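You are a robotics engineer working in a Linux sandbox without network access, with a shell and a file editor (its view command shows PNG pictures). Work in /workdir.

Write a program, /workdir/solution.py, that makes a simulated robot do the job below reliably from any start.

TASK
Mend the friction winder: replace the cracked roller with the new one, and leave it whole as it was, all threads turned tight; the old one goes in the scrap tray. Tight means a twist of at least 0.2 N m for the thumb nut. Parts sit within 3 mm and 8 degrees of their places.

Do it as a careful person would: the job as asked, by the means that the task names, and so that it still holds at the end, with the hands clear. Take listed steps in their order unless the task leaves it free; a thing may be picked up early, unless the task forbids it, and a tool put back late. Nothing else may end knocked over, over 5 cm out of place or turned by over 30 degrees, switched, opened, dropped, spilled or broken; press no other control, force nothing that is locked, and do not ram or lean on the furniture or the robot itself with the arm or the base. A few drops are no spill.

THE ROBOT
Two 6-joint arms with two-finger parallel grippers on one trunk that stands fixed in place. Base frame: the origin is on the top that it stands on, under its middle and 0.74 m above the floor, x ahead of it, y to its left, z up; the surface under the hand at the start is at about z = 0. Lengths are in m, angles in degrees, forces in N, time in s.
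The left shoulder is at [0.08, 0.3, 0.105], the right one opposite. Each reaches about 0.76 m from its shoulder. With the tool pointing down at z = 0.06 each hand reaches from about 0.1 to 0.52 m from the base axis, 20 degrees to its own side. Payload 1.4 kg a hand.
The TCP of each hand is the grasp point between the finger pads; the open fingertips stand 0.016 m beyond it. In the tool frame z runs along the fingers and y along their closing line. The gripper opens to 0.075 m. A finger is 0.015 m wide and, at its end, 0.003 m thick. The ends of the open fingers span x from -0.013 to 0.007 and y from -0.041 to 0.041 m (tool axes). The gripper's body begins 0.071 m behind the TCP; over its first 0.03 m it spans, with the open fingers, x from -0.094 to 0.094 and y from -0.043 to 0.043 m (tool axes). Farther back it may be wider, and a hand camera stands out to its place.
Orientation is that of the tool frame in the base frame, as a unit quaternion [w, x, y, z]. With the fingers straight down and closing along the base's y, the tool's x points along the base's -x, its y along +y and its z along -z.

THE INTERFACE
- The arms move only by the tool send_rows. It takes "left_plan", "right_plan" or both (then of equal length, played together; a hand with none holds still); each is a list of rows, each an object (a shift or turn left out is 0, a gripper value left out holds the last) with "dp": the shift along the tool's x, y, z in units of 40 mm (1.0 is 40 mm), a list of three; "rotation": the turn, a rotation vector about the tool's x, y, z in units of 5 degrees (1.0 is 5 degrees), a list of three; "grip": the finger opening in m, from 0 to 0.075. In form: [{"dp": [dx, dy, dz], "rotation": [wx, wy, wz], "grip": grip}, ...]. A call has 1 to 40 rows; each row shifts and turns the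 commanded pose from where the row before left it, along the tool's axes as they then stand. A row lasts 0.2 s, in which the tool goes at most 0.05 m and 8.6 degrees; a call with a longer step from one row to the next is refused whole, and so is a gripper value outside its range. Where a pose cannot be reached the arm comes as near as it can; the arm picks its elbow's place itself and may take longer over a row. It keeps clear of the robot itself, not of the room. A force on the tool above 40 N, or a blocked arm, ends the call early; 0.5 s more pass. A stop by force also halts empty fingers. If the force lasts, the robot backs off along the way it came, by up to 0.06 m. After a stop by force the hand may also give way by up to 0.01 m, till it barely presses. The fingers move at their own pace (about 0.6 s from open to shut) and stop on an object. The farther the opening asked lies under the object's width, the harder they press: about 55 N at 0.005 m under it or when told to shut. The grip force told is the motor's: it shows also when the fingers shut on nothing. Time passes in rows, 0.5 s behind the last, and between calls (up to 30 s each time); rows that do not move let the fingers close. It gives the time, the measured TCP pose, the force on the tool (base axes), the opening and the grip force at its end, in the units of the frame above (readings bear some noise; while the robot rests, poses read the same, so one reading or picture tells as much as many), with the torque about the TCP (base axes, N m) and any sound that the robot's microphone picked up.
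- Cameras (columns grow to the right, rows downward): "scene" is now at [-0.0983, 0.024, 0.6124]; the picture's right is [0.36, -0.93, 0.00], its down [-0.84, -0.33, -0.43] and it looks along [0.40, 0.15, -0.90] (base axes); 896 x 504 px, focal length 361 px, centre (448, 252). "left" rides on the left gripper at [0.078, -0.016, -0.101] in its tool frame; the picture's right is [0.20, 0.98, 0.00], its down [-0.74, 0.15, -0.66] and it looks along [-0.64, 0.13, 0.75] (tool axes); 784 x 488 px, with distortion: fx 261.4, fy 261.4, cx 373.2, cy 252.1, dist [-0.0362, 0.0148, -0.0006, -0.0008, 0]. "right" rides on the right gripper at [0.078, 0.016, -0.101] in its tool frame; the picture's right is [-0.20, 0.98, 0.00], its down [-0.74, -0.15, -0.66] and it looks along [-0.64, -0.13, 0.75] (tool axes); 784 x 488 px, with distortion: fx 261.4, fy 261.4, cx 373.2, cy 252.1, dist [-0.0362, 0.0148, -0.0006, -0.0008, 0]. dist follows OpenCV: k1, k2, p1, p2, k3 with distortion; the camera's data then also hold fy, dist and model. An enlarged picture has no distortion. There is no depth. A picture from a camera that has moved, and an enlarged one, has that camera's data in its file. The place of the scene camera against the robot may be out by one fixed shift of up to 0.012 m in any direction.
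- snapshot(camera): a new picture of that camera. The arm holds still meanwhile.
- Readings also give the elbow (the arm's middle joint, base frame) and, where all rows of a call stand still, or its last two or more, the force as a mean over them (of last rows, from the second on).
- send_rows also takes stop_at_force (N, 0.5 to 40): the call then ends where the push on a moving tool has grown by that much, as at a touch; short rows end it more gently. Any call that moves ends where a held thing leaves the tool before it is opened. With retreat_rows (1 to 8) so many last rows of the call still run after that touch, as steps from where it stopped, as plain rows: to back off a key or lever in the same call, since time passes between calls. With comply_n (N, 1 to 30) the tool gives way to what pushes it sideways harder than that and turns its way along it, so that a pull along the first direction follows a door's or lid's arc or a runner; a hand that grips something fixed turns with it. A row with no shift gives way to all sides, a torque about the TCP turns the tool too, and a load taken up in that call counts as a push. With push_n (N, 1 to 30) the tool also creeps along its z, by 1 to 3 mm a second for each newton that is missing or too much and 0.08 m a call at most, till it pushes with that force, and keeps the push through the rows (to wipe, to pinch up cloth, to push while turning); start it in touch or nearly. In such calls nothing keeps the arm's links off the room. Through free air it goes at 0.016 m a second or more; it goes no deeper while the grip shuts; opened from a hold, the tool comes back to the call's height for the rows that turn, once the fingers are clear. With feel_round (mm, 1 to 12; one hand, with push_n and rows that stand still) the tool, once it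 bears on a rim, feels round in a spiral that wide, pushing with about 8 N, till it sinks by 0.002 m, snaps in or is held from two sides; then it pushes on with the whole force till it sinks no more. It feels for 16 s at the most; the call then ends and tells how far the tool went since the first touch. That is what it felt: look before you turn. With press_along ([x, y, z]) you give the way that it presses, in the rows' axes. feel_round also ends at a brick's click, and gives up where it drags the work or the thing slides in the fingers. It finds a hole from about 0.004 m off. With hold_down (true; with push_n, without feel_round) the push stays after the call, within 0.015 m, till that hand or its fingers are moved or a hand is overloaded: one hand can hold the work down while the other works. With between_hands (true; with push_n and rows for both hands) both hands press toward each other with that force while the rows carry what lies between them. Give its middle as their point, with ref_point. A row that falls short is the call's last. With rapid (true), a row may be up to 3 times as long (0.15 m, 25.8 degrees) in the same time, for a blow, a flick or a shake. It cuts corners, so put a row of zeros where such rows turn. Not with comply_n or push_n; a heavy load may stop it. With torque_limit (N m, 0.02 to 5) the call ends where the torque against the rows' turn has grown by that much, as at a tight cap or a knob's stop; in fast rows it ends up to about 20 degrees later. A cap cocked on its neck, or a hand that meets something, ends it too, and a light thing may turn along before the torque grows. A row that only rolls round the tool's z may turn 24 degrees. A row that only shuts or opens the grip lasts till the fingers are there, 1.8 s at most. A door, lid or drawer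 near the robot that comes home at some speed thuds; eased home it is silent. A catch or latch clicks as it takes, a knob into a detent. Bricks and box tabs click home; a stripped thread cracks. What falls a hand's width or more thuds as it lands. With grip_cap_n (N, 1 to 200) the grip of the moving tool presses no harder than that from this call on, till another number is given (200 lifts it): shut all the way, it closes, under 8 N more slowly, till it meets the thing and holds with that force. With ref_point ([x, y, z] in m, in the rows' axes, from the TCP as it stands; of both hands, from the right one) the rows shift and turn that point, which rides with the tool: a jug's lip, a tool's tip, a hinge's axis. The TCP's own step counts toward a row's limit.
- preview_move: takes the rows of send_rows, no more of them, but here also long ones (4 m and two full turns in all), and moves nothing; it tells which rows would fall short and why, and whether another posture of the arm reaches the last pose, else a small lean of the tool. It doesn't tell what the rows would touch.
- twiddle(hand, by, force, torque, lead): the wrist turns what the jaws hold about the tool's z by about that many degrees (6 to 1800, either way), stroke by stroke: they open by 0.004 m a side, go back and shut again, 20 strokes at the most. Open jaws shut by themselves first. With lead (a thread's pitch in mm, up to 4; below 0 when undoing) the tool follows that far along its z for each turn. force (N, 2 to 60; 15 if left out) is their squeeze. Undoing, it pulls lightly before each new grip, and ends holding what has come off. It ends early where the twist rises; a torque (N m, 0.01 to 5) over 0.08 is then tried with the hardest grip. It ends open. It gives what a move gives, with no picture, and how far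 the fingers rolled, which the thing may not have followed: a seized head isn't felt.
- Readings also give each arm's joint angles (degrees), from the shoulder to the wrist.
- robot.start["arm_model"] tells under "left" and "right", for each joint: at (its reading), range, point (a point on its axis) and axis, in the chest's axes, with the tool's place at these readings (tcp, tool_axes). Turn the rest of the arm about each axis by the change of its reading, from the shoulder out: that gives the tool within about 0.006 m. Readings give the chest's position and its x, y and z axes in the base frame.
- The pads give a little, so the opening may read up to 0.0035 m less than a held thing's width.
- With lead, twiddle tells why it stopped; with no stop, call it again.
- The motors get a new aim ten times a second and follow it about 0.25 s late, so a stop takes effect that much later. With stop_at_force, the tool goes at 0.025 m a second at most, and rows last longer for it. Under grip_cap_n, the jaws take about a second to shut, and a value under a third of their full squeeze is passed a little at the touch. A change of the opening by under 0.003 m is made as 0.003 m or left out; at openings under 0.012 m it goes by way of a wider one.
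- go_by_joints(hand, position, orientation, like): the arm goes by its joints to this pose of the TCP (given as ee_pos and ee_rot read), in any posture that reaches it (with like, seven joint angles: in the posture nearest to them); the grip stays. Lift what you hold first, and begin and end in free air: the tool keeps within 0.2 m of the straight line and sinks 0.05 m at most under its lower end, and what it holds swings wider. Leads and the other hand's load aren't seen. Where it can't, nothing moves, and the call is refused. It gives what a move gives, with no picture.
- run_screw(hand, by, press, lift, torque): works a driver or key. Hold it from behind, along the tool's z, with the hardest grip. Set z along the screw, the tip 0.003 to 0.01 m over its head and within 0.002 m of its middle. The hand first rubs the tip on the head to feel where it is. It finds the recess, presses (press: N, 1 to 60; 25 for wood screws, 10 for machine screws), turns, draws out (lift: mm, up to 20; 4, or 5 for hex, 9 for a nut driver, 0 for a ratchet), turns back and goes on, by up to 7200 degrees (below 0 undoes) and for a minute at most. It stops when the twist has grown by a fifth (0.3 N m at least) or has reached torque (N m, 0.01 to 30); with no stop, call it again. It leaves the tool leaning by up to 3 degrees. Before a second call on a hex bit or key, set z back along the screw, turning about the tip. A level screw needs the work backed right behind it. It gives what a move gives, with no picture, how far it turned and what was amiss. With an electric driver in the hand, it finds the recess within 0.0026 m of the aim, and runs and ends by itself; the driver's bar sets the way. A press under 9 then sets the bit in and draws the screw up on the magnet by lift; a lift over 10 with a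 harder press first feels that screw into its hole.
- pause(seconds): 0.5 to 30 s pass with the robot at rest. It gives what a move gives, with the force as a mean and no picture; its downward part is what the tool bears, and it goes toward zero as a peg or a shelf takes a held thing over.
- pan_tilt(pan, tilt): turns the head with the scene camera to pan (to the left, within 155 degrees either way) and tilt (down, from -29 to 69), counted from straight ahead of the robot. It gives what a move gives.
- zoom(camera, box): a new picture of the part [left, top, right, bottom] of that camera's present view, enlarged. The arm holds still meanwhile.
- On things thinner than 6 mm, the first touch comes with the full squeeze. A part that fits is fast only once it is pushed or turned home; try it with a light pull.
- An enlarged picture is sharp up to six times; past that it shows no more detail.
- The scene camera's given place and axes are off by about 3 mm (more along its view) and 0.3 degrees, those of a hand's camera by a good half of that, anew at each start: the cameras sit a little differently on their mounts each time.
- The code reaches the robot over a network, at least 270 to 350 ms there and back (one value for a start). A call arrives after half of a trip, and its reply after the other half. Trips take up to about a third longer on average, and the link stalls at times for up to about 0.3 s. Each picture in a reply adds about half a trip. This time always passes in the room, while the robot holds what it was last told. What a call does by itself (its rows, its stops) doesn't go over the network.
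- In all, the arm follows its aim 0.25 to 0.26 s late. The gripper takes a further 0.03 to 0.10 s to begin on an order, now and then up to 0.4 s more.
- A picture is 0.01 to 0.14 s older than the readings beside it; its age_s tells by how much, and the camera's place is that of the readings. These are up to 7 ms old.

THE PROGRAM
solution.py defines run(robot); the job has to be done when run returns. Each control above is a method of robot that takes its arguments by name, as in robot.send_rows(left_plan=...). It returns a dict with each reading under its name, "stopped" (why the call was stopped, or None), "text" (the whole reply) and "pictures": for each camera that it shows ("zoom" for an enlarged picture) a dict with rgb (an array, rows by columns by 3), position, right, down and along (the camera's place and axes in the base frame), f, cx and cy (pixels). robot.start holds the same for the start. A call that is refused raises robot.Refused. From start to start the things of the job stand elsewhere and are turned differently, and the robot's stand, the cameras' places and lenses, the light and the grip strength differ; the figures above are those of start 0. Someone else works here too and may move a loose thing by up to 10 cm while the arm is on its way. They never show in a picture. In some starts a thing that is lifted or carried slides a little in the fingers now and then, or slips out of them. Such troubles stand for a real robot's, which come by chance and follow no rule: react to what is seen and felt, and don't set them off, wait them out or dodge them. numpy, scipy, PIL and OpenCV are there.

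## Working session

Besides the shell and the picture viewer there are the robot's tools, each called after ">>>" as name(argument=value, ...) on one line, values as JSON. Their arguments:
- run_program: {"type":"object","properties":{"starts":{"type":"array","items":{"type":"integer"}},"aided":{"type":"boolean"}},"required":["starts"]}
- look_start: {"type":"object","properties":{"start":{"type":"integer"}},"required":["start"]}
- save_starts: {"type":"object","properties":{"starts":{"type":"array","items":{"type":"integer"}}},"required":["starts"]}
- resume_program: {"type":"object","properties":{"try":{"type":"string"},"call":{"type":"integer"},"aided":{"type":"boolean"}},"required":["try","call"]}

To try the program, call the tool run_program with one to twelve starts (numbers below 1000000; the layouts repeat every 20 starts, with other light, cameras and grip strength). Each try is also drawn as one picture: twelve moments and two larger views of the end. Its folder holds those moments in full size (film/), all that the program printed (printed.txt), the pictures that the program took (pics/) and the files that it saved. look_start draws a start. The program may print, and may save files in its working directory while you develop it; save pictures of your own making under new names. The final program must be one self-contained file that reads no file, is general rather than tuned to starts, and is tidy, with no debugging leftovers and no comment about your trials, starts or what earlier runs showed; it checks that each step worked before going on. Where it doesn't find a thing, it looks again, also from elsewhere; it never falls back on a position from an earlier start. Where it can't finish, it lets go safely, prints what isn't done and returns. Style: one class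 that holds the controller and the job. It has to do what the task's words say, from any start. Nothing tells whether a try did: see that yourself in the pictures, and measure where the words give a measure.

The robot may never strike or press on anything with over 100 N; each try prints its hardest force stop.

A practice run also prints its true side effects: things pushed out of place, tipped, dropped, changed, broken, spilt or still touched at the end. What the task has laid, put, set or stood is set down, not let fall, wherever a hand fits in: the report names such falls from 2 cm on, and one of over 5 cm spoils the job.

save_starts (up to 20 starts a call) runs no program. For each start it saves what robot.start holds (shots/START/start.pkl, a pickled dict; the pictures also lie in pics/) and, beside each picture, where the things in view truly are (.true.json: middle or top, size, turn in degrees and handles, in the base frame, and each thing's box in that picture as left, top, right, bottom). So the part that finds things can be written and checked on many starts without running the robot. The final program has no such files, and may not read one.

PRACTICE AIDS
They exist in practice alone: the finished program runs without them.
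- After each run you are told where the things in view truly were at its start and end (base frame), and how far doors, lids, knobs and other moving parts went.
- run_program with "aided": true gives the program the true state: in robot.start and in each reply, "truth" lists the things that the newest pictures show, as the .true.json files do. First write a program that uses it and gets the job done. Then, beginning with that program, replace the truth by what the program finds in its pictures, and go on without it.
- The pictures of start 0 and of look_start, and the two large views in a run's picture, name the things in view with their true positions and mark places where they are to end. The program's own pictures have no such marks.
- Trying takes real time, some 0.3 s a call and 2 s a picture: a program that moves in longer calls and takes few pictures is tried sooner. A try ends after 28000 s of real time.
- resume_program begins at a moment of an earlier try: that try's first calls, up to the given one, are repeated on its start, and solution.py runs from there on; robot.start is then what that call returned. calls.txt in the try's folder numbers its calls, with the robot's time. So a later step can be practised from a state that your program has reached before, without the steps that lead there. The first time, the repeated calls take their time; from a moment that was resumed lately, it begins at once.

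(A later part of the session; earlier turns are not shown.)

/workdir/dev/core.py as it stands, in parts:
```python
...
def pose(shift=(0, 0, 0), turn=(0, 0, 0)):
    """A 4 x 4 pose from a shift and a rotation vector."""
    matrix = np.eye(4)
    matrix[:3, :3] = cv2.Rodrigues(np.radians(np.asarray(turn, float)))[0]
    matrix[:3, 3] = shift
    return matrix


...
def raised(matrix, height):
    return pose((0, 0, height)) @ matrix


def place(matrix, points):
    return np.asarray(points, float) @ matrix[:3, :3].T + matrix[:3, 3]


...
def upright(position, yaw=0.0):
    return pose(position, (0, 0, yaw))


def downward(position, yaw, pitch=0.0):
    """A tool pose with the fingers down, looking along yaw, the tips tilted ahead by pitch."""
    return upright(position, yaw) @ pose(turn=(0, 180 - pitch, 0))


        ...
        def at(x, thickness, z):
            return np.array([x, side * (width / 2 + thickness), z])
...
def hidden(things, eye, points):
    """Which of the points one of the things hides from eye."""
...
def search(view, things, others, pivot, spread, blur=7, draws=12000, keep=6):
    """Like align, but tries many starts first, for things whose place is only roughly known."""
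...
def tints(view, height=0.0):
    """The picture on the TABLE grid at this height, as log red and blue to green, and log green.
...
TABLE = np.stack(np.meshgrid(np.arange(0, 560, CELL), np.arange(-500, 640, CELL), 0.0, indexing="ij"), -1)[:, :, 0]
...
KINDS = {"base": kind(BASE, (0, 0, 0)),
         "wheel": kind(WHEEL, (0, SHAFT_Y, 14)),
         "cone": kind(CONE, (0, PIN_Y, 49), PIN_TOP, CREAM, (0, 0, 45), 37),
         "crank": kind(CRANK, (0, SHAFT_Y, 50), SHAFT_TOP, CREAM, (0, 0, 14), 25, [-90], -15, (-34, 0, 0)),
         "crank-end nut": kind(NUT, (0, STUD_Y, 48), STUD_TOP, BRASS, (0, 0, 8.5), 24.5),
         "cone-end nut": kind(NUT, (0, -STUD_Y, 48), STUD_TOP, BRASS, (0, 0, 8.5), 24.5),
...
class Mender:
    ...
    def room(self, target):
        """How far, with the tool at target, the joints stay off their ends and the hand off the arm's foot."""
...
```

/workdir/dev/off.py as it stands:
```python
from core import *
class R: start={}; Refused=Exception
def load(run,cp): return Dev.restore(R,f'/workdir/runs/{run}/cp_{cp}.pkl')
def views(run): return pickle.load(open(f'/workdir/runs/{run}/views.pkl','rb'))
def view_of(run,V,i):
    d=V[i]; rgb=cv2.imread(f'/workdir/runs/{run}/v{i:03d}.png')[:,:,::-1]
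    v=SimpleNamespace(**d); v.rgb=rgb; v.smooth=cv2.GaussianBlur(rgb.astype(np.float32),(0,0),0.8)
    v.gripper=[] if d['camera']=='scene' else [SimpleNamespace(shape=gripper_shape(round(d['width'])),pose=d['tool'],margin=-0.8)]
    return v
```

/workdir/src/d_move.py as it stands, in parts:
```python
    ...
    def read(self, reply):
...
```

View /tmp/s.png

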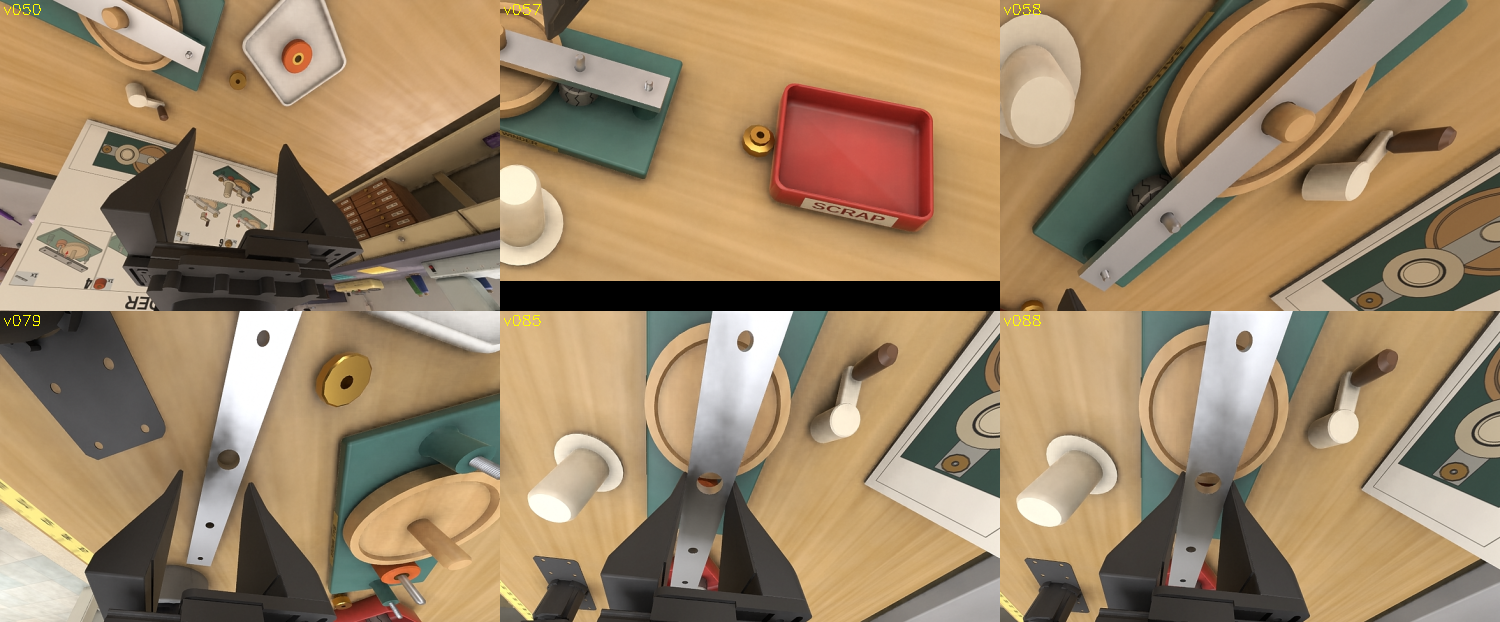

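```bash
cd /workdir && python3 - <<'EOF'
import glob,re,collections,numpy as np
S=collections.defaultdict(list); snaps=[]; short=collections.defaultdict(list)
for d in sorted(glob.glob('runs/024_*')):
    L=open(d+'/log.txt').read().split('\n'); cur=''
    for i,l in enumerate(L):
        s=l.strip()
        if re.match(r'(park|fit|scrap) ',s): cur=s
        m=re.match(r'(locate|spot) (.*?) (True|False) s v\d+ (\S+) n(\d+) \[([^\]]*)\]',s)
        if m:
            nxt=next((x for x in L[i+1:] if not x.startswith('      .')),'')
            kind='final' if cur.startswith('fit') and nxt.startswith('CHECK') else 'table'
            S[(m.group(2).split()[-1] if 'nut' in m.group(2) else m.group(2),kind)].append((float(m.group(4)),*np.array(m.group(6).split(),float)))
        if s.startswith('check_grasp'):
            f=re.findall(r'[as] v\d+ (\S+) n',s); S[(cur.split(' ',1)[1].split('-end ')[-1],'grasp')].append((max(map(float,f)),0,0,0,0,0,0))
        if 'snap' in s: snaps.append((cur[4:],re.search(r'Fz (\S+)',L[i-1]).group(1) if 'Fz' in L[i-1] else '-'))
for k in sorted(S):
    a=np.array(S[k]); print(k,len(a),'score min/10%%/med %.2f %.2f %.2f'%(a[:,0].min(),np.percentile(a[:,0],10),np.median(a[:,0])),'' if k[1]!='final' else 'z %s xy %.1f'%(a[:,3].round(1).tolist(),np.abs(a[:,1:3]).max()))
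print(snaps)
EOF
grep -A400 "^fit crank$" runs/024_start44/log.txt | grep -A17 "  lower" | head -19 | cut -c1-150; grep -h -A9 "tighten" runs/024_start5[45]/log.txt | grep -o "Tz [-0-9.]*\|tighten" | tr '\n' ' ' | sed 's/Tz //g'
```

```text
('bar', 'final') 11 score min/10%/med 0.96 0.96 0.98 z [0.3, 0.5, 0.2, 0.3, 0.5, 0.4, 0.7, 0.2, 0.7, 0.5, 0.5] xy 0.8
('bar', 'grasp') 49 score min/10%/med 0.75 0.80 0.95 
('bar', 'table') 22 score min/10%/med 0.80 0.95 0.97 
('cone', 'final') 11 score min/10%/med 0.71 0.72 0.78 z [0.0, 0.7, 0.5, 0.1, 0.4, 0.5, 0.5, 0.5, 0.5, 0.2, 0.2] xy 0.9
('cone', 'grasp') 46 score min/10%/med 0.78 0.81 0.89 
('cone', 'table') 23 score min/10%/med 0.67 0.72 0.84 
('cracked roller', 'grasp') 24 score min/10%/med 0.73 0.74 0.84 
('cracked roller', 'table') 11 score min/10%/med 0.29 0.40 0.84 
('crank', 'final') 11 score min/10%/med 0.72 0.72 0.76 z [-0.8, 0.0, 0.3, -0.3, -0.6, -0.3, 0.6, 0.7, -1.0, 0.5, -0.1] xy 0.5
('crank', 'grasp') 46 score min/10%/med 0.66 0.69 0.73 
('crank', 'table') 23 score min/10%/med 0.69 0.72 0.79 
('new roller', 'final') 11 score min/10%/med 0.86 0.86 0.91 z [-0.2, -0.1, -0.4, -0.1, -0.1, -0.2, 0.2, -0.2, 0.0, -0.3, -0.0] xy 0.7
('new roller', 'grasp') 22 score min/10%/med 0.76 0.78 0.86 
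('new roller', 'table') 22 score min/10%/med 0.86 0.87 0.94 
('nut', 'final') 22 score min/10%/med 0.58 0.67 0.73 z [0.1, 0.1, -0.4, 0.4, 0.4, 0.3, -0.7, 0.0, -0.0, 0.1, -0.5, 0.5, -0.1, 0.1, -0.1, -0.2, -0.4, 0.1, -0.0, -0.2, -0.3, -0.2] xy 0.7
('nut', 'grasp') 91 score min/10%/med 0.44 0.63 0.73 
('nut', 'table') 60 score min/10%/med 0.25 0.49 0.64 
[('crank', '16'), ('cone', '13'), ('crank', '15'), ('cone', '13'), ('crank', '15'), ('cone', '12'), ('crank', '14'), ('cone', '14'), ('crank', '13'), ('cone', '13'), ('crank', '15'), ('cone', '12'), ('crank', '14'), ('cone', '13'), ('crank', '15'), ('cone', '13'), ('crank', '11'), ('cone', '13'), ('crank', '15'), ('cone', '14'), ('crank', '12'), ('cone', '13')]
  lower
      . 649 t1212 n3 [ 0.2 26.8 89.2] y-89.5 l15.0 lag [-0.1 -0.3 -1.2 -0.2 -0.1 -0.1] Fz -1 Tz 0.03 w24.9 
      . 650 t1214 n2 [ 0.5 25.9 84.7] y-89.5 l15.0 lag [-0.3  0.6 -0.7 -0.2 -0.1 -0.1] Fz 1 Tz 0.04 w24.9 
      . 651 t1215 n2 [ 0.7 26.3 81.2] y-89.5 l15.0 lag [-0.5  0.2 -1.2 -0.2 -0.1 -0.1] Fz 0 Tz 0.02 w24.9 
      . 652 t1216 n2 [ 0.6 27.  77.4] y-89.5 l15.0 lag [-0.5 -0.5 -1.4 -0.2 -0.1 -0.1] Fz 2 Tz 0.02 w24.9 
      . 653 t1218 n2 [ 0.8 26.5 75.1] y-89.5 l15.0 lag [-0.7 -0.  -3.1 -0.2  0.1 -0.2] Fz 2 Tz 0.02 w24.9 
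      . 654 t1219 n2 [ 1.1 26.3 74.6] y-89.6 l15.1 lag [-1.1  0.2 -6.6 -0.3  0.3 -0. ] Fz 6 Tz -0.03 w24.9 
 press_home crank
      . 655 t1220 n1 [ 1.1 25.6 74.7] y-89.8 l15.1 lag [-0.2  0.6 -8.1 -0.  -0.   0.2] Fz 7 Tz -0.06 w24.9 
      . 656 t1221 n2 [ 1.6 26.2 74.1] y-90.0 l15.4 lag [ -0.7  -0.1 -11.6  -0.3   0.3   0.4] Fz 10 Tz -0.01 w24.9 
      . 657 t1222 n2 [ 1.6 26.3 73.9] y-90.0 l15.4 lag [ -0.8  -0.2 -15.4  -0.3   0.3   0.4] Fz 12 Tz 0.01 w24.9 
      . 658 t1224 n2 [ 1.2 26.4 73.5] y-90.1 l15.6 lag [ -0.4  -0.4 -19.   -0.5   0.6   0.5] Fz 14 Tz -0.01 w24.9 
      . 659 t1225 n2 [ 0.6 26.  72.4] y-90.3 l15.6 lag [  0.1   0.1 -21.9  -0.4   0.8   0.7] Fz 17 Tz 0.07 w24.9 ['heard: snap']
      . 660 t1226 n2 [ 0.3 25.8 72.1] y-90.3 l15.6 lag [  0.3   0.2 -25.7  -0.4   1.    0.7] Fz 20 Tz 0.02 w24.9 
      . 661 t1227 n2 [ 0.1 26.  71.9] y-90.3 l15.7 lag [  0.4  -0.  -29.4  -0.6   1.    0.7] Fz 23 Tz 0.03 w24.9 
      . 662 t1229 n2 [-1.  27.  70.8] y-90.3 l15.7 lag [  1.6  -1.1 -32.2  -0.6   0.8   0.7] Fz 25 Tz 0.05 w24.9 
      . 663 t1230 n2 [-1.1 27.  70.5] y-90.4 l15.9 lag [  1.6  -1.1 -35.9  -0.8   1.    0.8] Fz 27 Tz 0.05 w24.9 
      . 664 t1231 n2 [-1.2 26.9 70. ] y-90.4 l16.1 lag [  1.6  -1.1 -39.4  -0.9   0.8   0.7] Fz 30 Tz 0.03 w24.9 
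--
tighten 0.13 0.33 0.38 0.40 0.38 0.51 0.70 -0.02 -0.04 tighten 0.15 0.29 0.38 0.44 0.53 0.03 -0.05 -0.03 tighten 0.22 0.25 0.33 0.27 0.49 0.35 0.37 0.65 -0.01 tighten 0.16 0.29 0.39 0.36 0.46 0.67 0.70 -0.05 -0.05 
```

```bash
cd /workdir/dev && cat > c1.py <<'EOF'
from off import *
import glob,collections
S=collections.defaultdict(list); rows=[]
for d in sorted(glob.glob('../runs/024_*'))[:12]:
    run=d.split('/')[-1]; V=views(run); seen=set()
    for i,x in enumerate(V):
        w=x.get('what')
        if w and w[0]=='locate' and x['parts'][w[1]][0]=='loose' and x['fits'][0][1].score>0.55 and w[1] not in seen and w[1]!='cone-end nut':
            seen.add(w[1]); v=view_of(run,V,i); at=x['fits'][0][1].motion@x['parts'][w[1]][1]; sh=KINDS[w[1]]['shape']
            h=place(at,sh.corners)[:,2].mean(); T=tints(v,h); P=TABLE+(0,0,h); near=(norm(P-at[:3,3],axis=2)<125)&np.isfinite(T[0])
            eye=v.pose[:3,3]; Q=P[near]; far=eye+(Q-eye)*3
            ins=hidden([SimpleNamespace(shape=sh,pose=at,margin=1.5)],eye,far)&~hidden(v.gripper,eye,far)
            t=T[:,near][:,ins]; S[w[1]].append(np.r_[np.percentile(t[0],[15,50,85]),np.percentile(t[1],[15,50,85]),np.percentile(t[2],[15,50,85])])
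            if w[1]=='cone':
                wood=T[:,near][:,(np.abs(T[0][near])<0.15)&(np.abs(T[1][near])<0.2)&~ins]; S['wood'].append(np.r_[np.percentile(wood[0],[2,50,98]),np.percentile(wood[1],[2,50,98]),np.percentile(wood[2],[2,50,98])])
for k,a in S.items():
    a=np.array(a); print(k,len(a)); print('   med',np.median(a,0)); print('   min',a.min(0)); print('   max',a.max(0))
EOF
python3 c1.py 2>&1 | grep -v Warn
```

```text
cone 12
   med [-0.14 -0.14 -0.1   0.21  0.25  0.26  0.08  0.19  0.32]
   min [-0.24 -0.17 -0.14  0.15  0.21  0.22  0.02  0.09  0.23]
   max [-0.13 -0.12 -0.08  0.26  0.29  0.41  0.32  0.47  0.66]
wood 12
   med [-0.07 -0.    0.05 -0.09  0.01  0.17 -1.21 -0.02  0.14]
   min [-0.1  -0.    0.03 -0.12  0.    0.14 -1.27 -0.05  0.09]
   max [-0.05  0.    0.07 -0.05  0.01  0.19 -1.09  0.01  0.37]
crank 12
   med [-0.16 -0.15  0.02  0.19  0.28  0.29 -0.31  0.28  0.35]
   min [-0.24 -0.24 -0.02  0.12  0.22  0.23 -0.58  0.09  0.14]
   max [-0.13 -0.13  0.06  0.22  0.43  0.43 -0.12  0.48  0.5 ]
crank-end nut 12
   med [ 0.07  0.09  0.21 -0.68 -0.54 -0.48 -0.98 -0.89 -0.65]
   min [ 0.05  0.07  0.16 -0.78 -0.67 -0.56 -1.4  -1.24 -1.01]
   max [ 0.13  0.17  0.23 -0.55 -0.48 -0.42 -0.64 -0.34 -0.16]
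bar 11
   med [-0.2  -0.18 -0.16  0.32  0.36  0.38 -0.45  0.06  0.32]
   min [-0.23 -0.19 -0.18  0.28  0.33  0.36 -0.71 -0.14  0.18]
   max [-0.19 -0.16 -0.15  0.35  0.38  0.4   0.21  0.32  0.52]
cracked roller 9
   med [-0.17 -0.16  0.03  0.02  0.32  0.33 -1.11 -0.3  -0.14]
   min [-0.19 -0.17 -0.01 -0.2   0.29  0.29 -1.41 -0.4  -0.18]
   max [-0.16 -0.15  0.06  0.24  0.33  0.36 -0.87 -0.04  0.01]
new roller 11
   med [ 0.39  0.51  0.55 -0.47 -0.31 -0.27 -0.91 -0.63 -0.48]
   min [ 0.35  0.49  0.53 -0.51 -0.33 -0.3  -1.06 -0.7  -0.54]
   max [ 0.41  0.53  0.55 -0.43 -0.25 -0.2  -0.69 -0.34 -0.05]
```

```bash
cd /workdir/dev && python3 - <<'EOF'
from off import *
m=load('024_start44','03'); print(m.hand.limits, m.hand.points[0])
for r in (160,200,250,300,350,400,450):
    out=[]
    for dy in (0,45,90,120,150):
        ok=[p for p in range(-70,75,5) if all(m.room(raised(downward(place(upright(m.hand.points[0]*(1,1,0),-30),(r,0,10)),-30+dy,p)@pose((0,0,-11)),h))>3 for h in (0,25))]
        out.append((dy,min(ok),max(ok),len(ok)==(max(ok)-min(ok))//5+1) if ok else (dy,))
    print(r,out)
EOF
```

```text
[[-148.  -88.    2.  -88.    2. -118.]
 [ 173.  118.  175.   88.  178.  118.]] [ 60.1 299.9  64.1]
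160 [(0, -45, -5, True), (45, -60, 55, True), (90, -70, 25, True), (120, -20, 0, True), (150,)]
200 [(0, -40, 50, True), (45, -50, 65, True), (90, -70, 30, True), (120, -70, 0, True), (150,)]
250 [(0, -30, 55, True), (45, -40, 70, True), (90, -70, 35, True), (120, -70, 0, True), (150,)]
300 [(0, -20, 60, True), (45, -30, 70, True), (90, -70, 40, True), (120, -70, -5, True), (150,)]
350 [(0, -15, 70, True), (45, -25, 70, True), (90, -65, 45, True), (120, -70, -5, True), (150,)]
400 [(0, -5, 70, True), (45, -15, 70, True), (90, -60, 45, True), (120, -70, -5, True), (150,)]
450 [(0, 0, 70, True), (45, -5, 70, True), (90, -50, 45, True), (120, -70, -10, True), (150,)]
```

```bash
cd /workdir && wc -l src/*.py dev/*.py && cat src/a_geom.py src/b_parts.py
```

```text
   331 src/a_geom.py
    59 src/b_parts.py
   118 src/c_ctl.py
   135 src/d_move.py
   184 src/e_see.py
   379 src/f_job.py
    92 src/z_dev.py
    17 dev/c1.py
  1298 dev/core.py
    16 dev/e1.py
    19 dev/e2.py
    13 dev/e3.py
     4 dev/ed.py
    43 dev/fitdims.py
    35 dev/kin.py
    43 dev/lib0.py
    23 dev/lint.py
     9 dev/off.py
    17 dev/s1.py
    16 dev/s2.py
    12 dev/s3.py
    14 dev/sheet.py
    27 dev/sum.py
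     8 dev/t1.py
    14 dev/t2.py
    20 dev/t3.py
    13 dev/t4.py
     8 dev/t5.py
    28 dev/t6.py
    16 dev/u1.py
     6 dev/u2.py
    28 dev/u3.py
    21 dev/u4.py
    21 dev/u5.py
    34 dev/u6.py
    29 dev/u7.py
     9 dev/u8.py
    26 dev/u9.py
   142 dev/vis0.py
    33 dev/x1.py
    39 dev/x2.py
    29 dev/x3.py
    42 dev/x4.py
    19 dev/x5.py
    21 dev/x6.py
    28 dev/x7.py
    10 dev/y1.py
    14 dev/y2.py
    13 dev/y3.py
    10 dev/y4.py
    20 dev/y5.py
    11 dev/y6.py
  3616 total
from functools import cache
from itertools import islice, product
from types import SimpleNamespace

import cv2
import numpy as np
from numpy.linalg import inv, norm
from scipy.spatial import ConvexHull, cKDTree
from scipy.spatial.transform import Rotation

# ---------------------------------------------------------------- rigid poses


def pose(shift=(0, 0, 0), turn=(0, 0, 0)):
    """A 4 x 4 pose from a shift and a rotation vector."""
    matrix = np.eye(4)
    matrix[:3, :3] = cv2.Rodrigues(np.radians(np.asarray(turn, float)))[0]
    matrix[:3, 3] = shift
    return matrix


def frame(axes, origin):
    """The pose that has these (rounded) axes and this origin."""
    left, _, right = np.linalg.svd(np.transpose(axes))
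    matrix = pose(origin)
    matrix[:3, :3] = left @ right
    return matrix


def twist(matrix):
    """The shift and the rotation vector of a pose, as six numbers."""
    return np.r_[matrix[:3, 3], Rotation.from_matrix(matrix[:3, :3]).as_rotvec(degrees=True)]


def offset(start, end):
    """The shift and the turn, in world axes, that lead from one pose to another."""
    return np.r_[end[:3, 3] - start[:3, 3], twist(end @ inv(start))[3:]]


def nudged(matrix, change):
    """The pose shifted, and turned about its own origin, along the world's axes."""
    result = pose(turn=change[3:]) @ matrix
    result[:3, 3] = matrix[:3, 3] + change[:3]
    return result


def raised(matrix, height):
    return pose((0, 0, height)) @ matrix


def place(matrix, points):
    return np.asarray(points, float) @ matrix[:3, :3].T + matrix[:3, 3]


def heading(matrix):
    """The turn of a pose about the vertical, going by its y axis."""
    return np.degrees(np.arctan2(-matrix[0, 1], matrix[1, 1]))


def lean(matrix):
    """The angle between a pose's z axis and the vertical."""
    return np.degrees(np.arccos(np.clip(matrix[2, 2], -1, 1)))


def upright(position, yaw=0.0):
    return pose(position, (0, 0, yaw))


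def downward(position, yaw, pitch=0.0):
    """A tool pose with the fingers down, looking along yaw, the tips tilted ahead by pitch."""
    return upright(position, yaw) @ pose(turn=(0, 180 - pitch, 0))


def wrapped(angle, period=360.0):
    return (angle + period / 2) % period - period / 2


# ---------------------------------------------------------------- shapes


def skin(hull):
    """Points spread over the faces of a convex hull."""
    random = np.random.default_rng(0)
    faces = hull[ConvexHull(hull).simplices]
    areas = norm(np.cross(faces[:, 1] - faces[:, 0], faces[:, 2] - faces[:, 0]), axis=1) / 2
    faces = faces[random.choice(len(faces), 30 + min(int(areas.sum() / 15), 500), p=areas / areas.sum())]
    return np.vstack([hull, np.einsum("nk,nkd->nd", random.dirichlet([0.5] * 3, len(faces)), faces)])


def shape(*pieces):
    """Joins pieces to a shape: rings, lines and flanks show as edges, hulls hide things."""
    joined = {key: [item for piece in pieces for item in piece.get(key, [])]
              for key in ("rings", "lines", "flanks", "hulls")}
    return SimpleNamespace(planes=[np.unique(ConvexHull(hull).equations.round(5), axis=0)
                                   for hull in joined["hulls"]],
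                           cloud=np.vstack([skin(hull) for hull in joined["hulls"]]),
                           corners=np.vstack(joined["hulls"]), **joined)


def turned(profile, y=0.0, rings=()):
    """A round piece from its (height, radius) profile, with the rings that show on it."""
    around = np.linspace(0, 2 * np.pi, 20, endpoint=False)
    steps = [(low, high) for low, high in zip(profile, profile[1:]) if high[0] > low[0]]
    return {"rings": [(y, z, radius) for z, radius in rings],
            "flanks": [(y, *low, *high) for low, high in steps],
            "hulls": [np.vstack([np.c_[radius * np.cos(around), y + radius * np.sin(around),
                                       np.full(20, z)] for z, radius in step]) for step in steps]}


def block(x_range, y_range, z_range, edges_at=()):
    """A box with its outline showing at the given heights."""
    outline = [(x_range[i], y_range[j]) for i, j in ((0, 0), (1, 0), (1, 1), (0, 1))]
    return {"lines": [((*outline[i - 1], z), (*outline[i], z)) for z in edges_at for i in range(4)],
            "hulls": [np.array([(*corner, z) for corner in outline for z in z_range], float)]}


@cache
def gripper_shape(width):
    """The fingers, the gripper's body and its camera at this opening, in tool axes."""
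    pieces = [block((-90, 5), (-60, 60), (-100, -66)), block((82, 100), (-40, 40), (-125, -104))]
    for side in (1, -1):
        def at(x, thickness, z):
            return np.array([x, side * (width / 2 + thickness), z])
        front, heel, back = at(7, 0, 16), at(-5.4, 0, 16), at(-41.6, 1.6, -25)
        tip, knee, root = at(7, 3.0, 16), at(7, 7.8, -10.9), at(7, 23.4, -48)
        pieces.append({"lines": [(a + 0.1 * (b - a), b + 0.1 * (a - b)) for a, b in
                                 ((front, heel), (heel, back), (tip, knee), (knee, root))] + [(front, tip)],
                       "hulls": [np.array([front, heel, tip, knee, at(-5.4, 3, 16), at(7, 1, -10.9),
                                           at(-29, 1, -10.9), at(-29, 7, -10.9)]),
                                 np.array([knee, at(7, 1, -10.9), at(-29, 1, -10.9), at(-29, 7, -10.9),
                                           at(7, 2, -68), at(7, 32, -68), at(-80, 2, -68), at(-80, 25, -68)])]})
    return shape(*pieces)


def edge_points(form, eye, spacing):
    """Points on the edges of a shape as seen from eye, and the edges' directions there."""
    lines = [np.array(line, float) for line in form.lines]
    for y, z0, r0, z1, r1 in form.flanks:
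        sight = (r0 + (r1 - r0) * (eye[2] - z0) / (z1 - z0)) / np.hypot(eye[0], eye[1] - y)
        if abs(sight) < 1:
            for angle in np.arctan2(eye[1] - y, eye[0]) + np.array([1, -1]) * np.arccos(sight):
                lines.append(np.array([(r * np.cos(angle), y + r * np.sin(angle), z)
                                       for z, r in ((z0, r0), (z1, r1))]))
    points, ways = [], []
    for start, end in lines:
        count = max(1, int(norm(end - start) / spacing))
        points.append(start + np.outer((np.arange(count) + 0.5) / count, end - start))
        ways.append(np.tile((end - start) / norm(end - start), (count, 1)))
    for y, z, radius in form.rings:
        angle = np.linspace(0, 2 * np.pi, max(16, int(2 * np.pi * radius / spacing)), endpoint=False)
        points.append(np.c_[radius * np.cos(angle), y + radius * np.sin(angle), np.full(len(angle), z)])
        ways.append(np.c_[-np.sin(angle), np.cos(angle), 0 * angle])
    return np.vstack(points), np.vstack(ways)


def hidden(things, eye, points):
    """Which of the points one of the things hides from eye."""
    result = np.zeros(len(points), bool)
    for thing in things:
        local = place(inv(thing.pose), points)
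        local_eye = place(inv(thing.pose), eye)
        rays = local_eye - local
        for planes in [planes for planes in thing.shape.planes if (planes @ (*local_eye, 1)).max() > 2]:
            depth = -(local @ planes[:, :3].T + planes[:, 3] + getattr(thing, "margin", 0.15))
            rate = rays @ planes[:, :3].T
            crossing = depth / np.where(np.abs(rate) < 1e-9, 1e-9, rate)
            result |= (np.where(rate < 0, crossing, 0).max(1).clip(0)
                       < np.where(rate >= 0, crossing, 1).min(1).clip(None, 1))
    return result


# ---------------------------------------------------------------- pictures


def pixels(view, points):
    """Where world points lie in the picture."""
    local = (np.asarray(points, float) - view.pose[:3, 3]) @ view.pose[:3, :3]
    return local[..., :2] / np.maximum(local[..., 2:], 1.0) * view.f + view.centre


def on_level(view, spots, height):
    """The world points at this height that lie at these pixels."""
    spots = np.atleast_2d(spots)
    rays = np.c_[(spots - view.centre) / view.f, np.ones(len(spots))] @ view.pose[:3, :3].T
    return view.pose[:3, 3] + rays * (height - view.pose[2, 3]) / np.minimum(rays[:, 2:], -0.05)


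def in_picture(view, spots, border=5):
    return np.all((spots >= border) & (spots < np.array(view.size) - border), axis=-1)


def visible_edges(view, things, others, spacing):
    """The world points and directions of the things' edges that show in the picture."""
    eye = view.pose[:3, 3]
    found = [(thing.pose, *edge_points(thing.shape, place(inv(thing.pose), eye), spacing)) for thing in things]
    points = np.vstack([place(at, local) for at, local, _ in found])
    ways = np.vstack([way @ at[:3, :3].T for at, _, way in found])
    shown = in_picture(view, pixels(view, points))
    shown[shown] = ~hidden(things + others, eye, points[shown])
    return points[shown], ways[shown]


def edge_normals(view, points, ways):
    along = pixels(view, points + 0.1 * ways) - pixels(view, points)
    return along[..., ::-1] * (1, -1) / (norm(along, axis=-1, keepdims=True) + 1e-9)


def edge_offsets(view, spots, normals, blur):
    """How far along each normal the picture's edge lies, and how sure that is (0 to 1)."""
    steps = np.arange(-int(3 * blur) - 2, int(3 * blur) + 2.1, 0.5)
    grid = spots[:, None] + steps[None, :, None] * normals[:, None]
    along = (normals[:, ::-1] * (1, -1))[:, None]
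    profile = sum(cv2.remap(view.smooth, (grid + side * along).astype(np.float32), None, cv2.INTER_LINEAR,
                            borderMode=cv2.BORDER_REPLICATE) for side in (-1.5, 0, 1.5)) / 3
    slope = norm(profile[:, 2:] - profile[:, :-2], axis=2)
    before, middle, after = slope[:, :-2], slope[:, 1:-1], slope[:, 2:]
    distance = steps[2:-2] + 0.25 * (before - after) / np.minimum(before - 2 * middle + after, -1e-6)
    peak = (middle > before) & (middle >= after) & (middle > 3.5)
    weight = peak * np.minimum(middle / 14, 1) * np.exp(-0.5 * (distance / blur) ** 2)
    total = weight.sum(1)
    return (weight * distance).sum(1) / (total + 1e-9), np.minimum(total, 1)


def align(view, things, others, pivot, spread, start=None, blurs=(5, 3.5, 2.5, 1.7, 1.2, 1, 1), spacing=1.5):
    """Moves the things as one till their edges lie on the picture's.

    spread is how far they may shift along and turn about the pivot's axes. Returns that
    motion in the world, the share of the edges that was found, and the number of edge points.
    """
    change = np.zeros(6) if start is None else np.array(start, float)
    for stage, blur in enumerate(blurs):
        if stage % 2 == 0:
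            motion = pivot @ pose(change[:3], change[3:]) @ inv(pivot)
            moved = [SimpleNamespace(shape=thing.shape, pose=motion @ thing.pose) for thing in things]
            points, ways = visible_edges(view, moved, others, spacing)
            if len(points) < 12:
                return SimpleNamespace(motion=np.eye(4), change=change, score=0.0, count=0)
            back = inv(motion @ pivot)
            local, ways = place(back, points), ways @ back[:3, :3].T
        for _ in range(2):
            at = pivot @ pose(change[:3], change[3:])
            spots = pixels(view, place(at, local))
            normals = edge_normals(view, place(at, local), ways @ at[:3, :3].T)
            error, sure = edge_offsets(view, spots, normals, blur)
            trials = [pivot @ pose(tried[:3], tried[3:]) for tried in change + 0.01 * np.eye(6)]
            slopes = np.array([((pixels(view, place(trial, local)) - spots) * normals).sum(1) / 0.01
                               for trial in trials])
            weighted = slopes * sure / (1.5 * blur) ** 2
            prior = 1 / np.square(spread)
            change += np.linalg.solve(weighted @ slopes.T + np.diag(prior), weighted @ error - prior * change)
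    return SimpleNamespace(motion=pivot @ pose(change[:3], change[3:]) @ inv(pivot), change=change,
                           score=float(sure.mean()), count=len(sure))


def edge_maps(view, blur):
    """For eight edge directions: how near each pixel is to such an edge (0 to 1)."""
    across, down = (cv2.Sobel(view.smooth, cv2.CV_32F, *order) / 8 for order in ((1, 0), (0, 1)))
    whole = np.sqrt((across ** 2 + down ** 2).sum(2))
    maps = []
    for angle in np.arange(8) * np.pi / 8:
        slope = norm(across * np.float32(np.cos(angle)) + down * np.float32(np.sin(angle)), axis=2)
        strength = np.clip((slope - 3) / 10, 0, 1) * (slope > 0.92 * whole)
        maps.append(cv2.GaussianBlur(cv2.dilate(strength, np.ones((blur, blur))), (0, 0), blur / 3))
    return np.array(maps)


def search(view, things, others, pivot, spread, blur=7, draws=12000, keep=6):
    """Like align, but tries many starts first, for things whose place is only roughly known."""
    points, ways = visible_edges(view, things, others, 1.5)
    if len(points) < 12:
        return align(view, things, others, pivot, spread)
    random = np.random.default_rng(0)
    chosen = random.permutation(len(points))[:140]
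    local = place(inv(pivot), points[chosen])
    ends = place(inv(pivot), points[chosen] + 0.1 * ways[chosen])
    maps = edge_maps(view, blur)

    def scores(changes):
        turns = Rotation.from_rotvec(changes[:, 3:], degrees=True).as_matrix().transpose(0, 2, 1)
        spots, next_spots = (pixels(view, place(pivot, source @ turns + changes[:, None, :3]))
                             for source in (local, ends))
        along = next_spots - spots
        direction = np.rint(np.arctan2(-along[..., 0], along[..., 1]) * 8 / np.pi).astype(int) % 8
        index = np.clip(np.rint(spots).astype(int), 0, np.array(view.size) - 1)
        return (maps[direction, index[..., 1], index[..., 0]] * in_picture(view, spots)).mean(1)

    changes = random.normal(size=(draws, 6)) * spread
    merit = np.concatenate([scores(batch) for batch in np.array_split(changes, 1 + draws // 3000)])
    best = changes[np.argsort(-merit)[:60]]
    for scale in (0.2, 0.12, 0.07, 0.04):
        trials = best[:, None] + random.normal(size=(len(best), 50, 6)) * spread * scale
        trials[:, 0] = best
        merit = scores(trials.reshape(-1, 6)).reshape(len(best), 50)
        best = trials[np.arange(len(best)), merit.argmax(1)]
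    fits = [align(view, things, others, pivot, spread, start, blurs=(3.5, 2.5, 1.7, 1.2, 1))
            for start in best[np.argsort(-merit.max(1))[:keep]]]
    most = max(fit.count for fit in fits)
    return max(fits, key=lambda fit: fit.score * min(1.0, fit.count / (0.8 * most + 1)))



def tints(view, height=0.0):
    """The picture on the TABLE grid at this height, as log red and blue to green, and log green.

    They are counted from the table's own values, which takes out the light and the camera's cast.
    """
    spots = pixels(view, TABLE + (0, 0, height))
    red, green, blue = np.moveaxis(cv2.remap(view.smooth, spots.astype(np.float32), None, cv2.INTER_LINEAR), -1, 0) + 4
    values = np.log(np.stack([red / green, blue / green, green]))
    wood = in_picture(view, spots) & (values[0] > 0.08) & (values[0] < 0.45) & (values[1] < -0.18) & (values[2] > 4)
    return np.where(in_picture(view, spots), values - np.median(values[:, wood], axis=1)[:, None, None], np.nan)


def patches(mask, gap, least):
    """The poses of the larger patches of a mask on the TABLE grid, with y along their longer side."""
    closed = cv2.morphologyEx(cv2.morphologyEx(mask.astype(np.uint8), cv2.MORPH_OPEN, np.ones((2, 2))),
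                              cv2.MORPH_CLOSE, np.ones((gap // CELL, gap // CELL)))
    count, labels, stats, _ = cv2.connectedComponentsWithStats(closed)
    found = []
    for label in sorted(range(1, count), key=lambda label: -stats[label, cv2.CC_STAT_AREA]):
        if stats[label, cv2.CC_STAT_AREA] * CELL ** 2 >= least:
            centre, sides, angle = cv2.minAreaRect(TABLE[labels == label][:, :2].astype(np.float32))
            found.append(SimpleNamespace(pose=upright((*centre, 0), angle + 90 * (sides[0] > sides[1])),
                                         sides=sorted(sides)))
    return found


def cells(points):
    """The indices on the TABLE grid of the cells that these points lie over."""
    index = np.rint((np.asarray(points)[..., :2] - TABLE[0, 0, :2]) / CELL).astype(int)
    return tuple(np.moveaxis(np.clip(index, 0, np.array(TABLE.shape[:2]) - 1), -1, 0))


# ---------------------------------------------------------------- the things

CELL = 2
TABLE = np.stack(np.meshgrid(np.arange(0, 560, CELL), np.arange(-500, 640, CELL), 0.0, indexing="ij"), -1)[:, :, 0]

STUD_Y, SHAFT_Y, PIN_Y = 101.8, 30.0, -43.3
STUD_TOP, SHAFT_TOP, PIN_TOP = 57.2, 65.0, 64.0
BASE = shape(block((-57.6, 57.6), (-119.4, 119.4), (0, 12.4), [12.4]),
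             *[turned([(12, 9), (40, 9), (40, 3), (STUD_TOP, 3)], y, [(40, 9)]) for y in (STUD_Y, -STUD_Y)],
             turned([(12, 4), (PIN_TOP, 4)], PIN_Y))
WHEEL = shape(turned([(0, 54.9), (17.3, 54.9), (17.3, 7.9), (51, 7.9)], rings=[(17.3, 54.9), (17.3, 47.8)]))
BAR = shape(block((-15, 15), (-115.8, 115.8), (0, 8), [0, 8]),
            {"rings": [(SHAFT_Y, 8, 8.4), (PIN_Y, 8, 4.2), (STUD_Y, 8, 3.1), (-STUD_Y, 8, 3.1)]})
NUT = shape(turned([(0, 9), (5.7, 9), (5.7, 12.6), (14.8, 12.6), (16, 11.8)], rings=[(5.7, 12.6), (16, 11.8), (16, 3.25)]))
CONE = shape(turned([(0, 34), (3.8, 34), (3.8, 20), (71, 18), (74, 15)], rings=[(3.8, 34), (74, 15)]))
CRANK = shape(turned([(0, 13), (25, 13)], rings=[(25, 12.9)]), block((-6.8, 6.8), (11, 40), (18, 24.6), [24.6]),
              turned([(24.6, 6.9), (50, 6.9), (53, 4)], 34, rings=[(50, 6.9), (53, 4)]))
ROLLER = shape(turned([(0, 16), (2, 18), (20, 18), (22, 16)], rings=[(2, 18), (20, 18), (22, 7), (22, 4.25)]))
TRAY = shape(*[block(x, y, (0, 28)) for x, y in (((-50, -47), (-60, 60)), ((47, 50), (-60, 60)),
                                                 ((-50, 50), (-60, -57)), ((-50, 50), (57, 60)))])
TRAY_FLOOR = 4.0
STAND = np.vstack([place(pose((x, y, z)), shape(turned([(0, radius), (50, radius)])).cloud)
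                   for x, y, radius, top in ((10, 0, 50, 350), (60, 300, 45, 100), (60, -300, 45, 100))
                   for z in range(0, top, 50)])
PITCH, THREAD = 1.0, 6.0
TWIST = 0.36
OPENING = 15.0


def resting(form, turn):
    """The pose of a shape that lies on the table, turned so."""
    return raised(pose(turn=turn), -place(pose(turn=turn), form.corners)[:, 2].min())


def kind(form, seat, peg=0.0, colour=None, contact=(0, 0, 0), width=0.0, spins=range(0, 360, 15), tilt=0,
         lies=(0, 0, 0)):
    """What is known of a part.

    seat is its place on the winder and peg the height that its foot has to clear to come off.
    The fingertips take it at contact, where it is width wide, looking along one of the spins and
    best with this tilt. Set down on the table it comes to lie turned by lies.
    """
    return dict(shape=form, seat=pose(seat), rise=peg - seat[2], colour=colour, contact=contact, width=width,
                spins=spins, tilt=tilt, rest=resting(form, lies))


# Colours as tints gives them: red and blue.
CREAM, STEEL, GREY, BRASS, ORANGE = (-0.15, 0.26), (-0.19, 0.35), (-0.16, 0.29), (0.05, -0.42), (0.43, -0.17)
KINDS = {"base": kind(BASE, (0, 0, 0)),
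         "wheel": kind(WHEEL, (0, SHAFT_Y, 14)),
         "cone": kind(CONE, (0, PIN_Y, 49), PIN_TOP, CREAM, (0, 0, 45), 37),
         "crank": kind(CRANK, (0, SHAFT_Y, 50), SHAFT_TOP, CREAM, (0, 0, 14), 25, [-90], -15, (-34, 0, 0)),
         "crank-end nut": kind(NUT, (0, STUD_Y, 48), STUD_TOP, BRASS, (0, 0, 8.5), 24.5),
         "cone-end nut": kind(NUT, (0, -STUD_Y, 48), STUD_TOP, BRASS, (0, 0, 8.5), 24.5),
         "bar": kind(BAR, (0, 0, 40), SHAFT_TOP, STEEL, (0, -4, 6.5), 29.5, [-90, 90]),
         "cracked roller": kind(ROLLER, (0, PIN_Y, 14), PIN_TOP, GREY, (0, 0, 14), 35),
         "new roller": kind(ROLLER, (0, PIN_Y, 14), PIN_TOP, ORANGE, (0, 0, 14), 35)}
```

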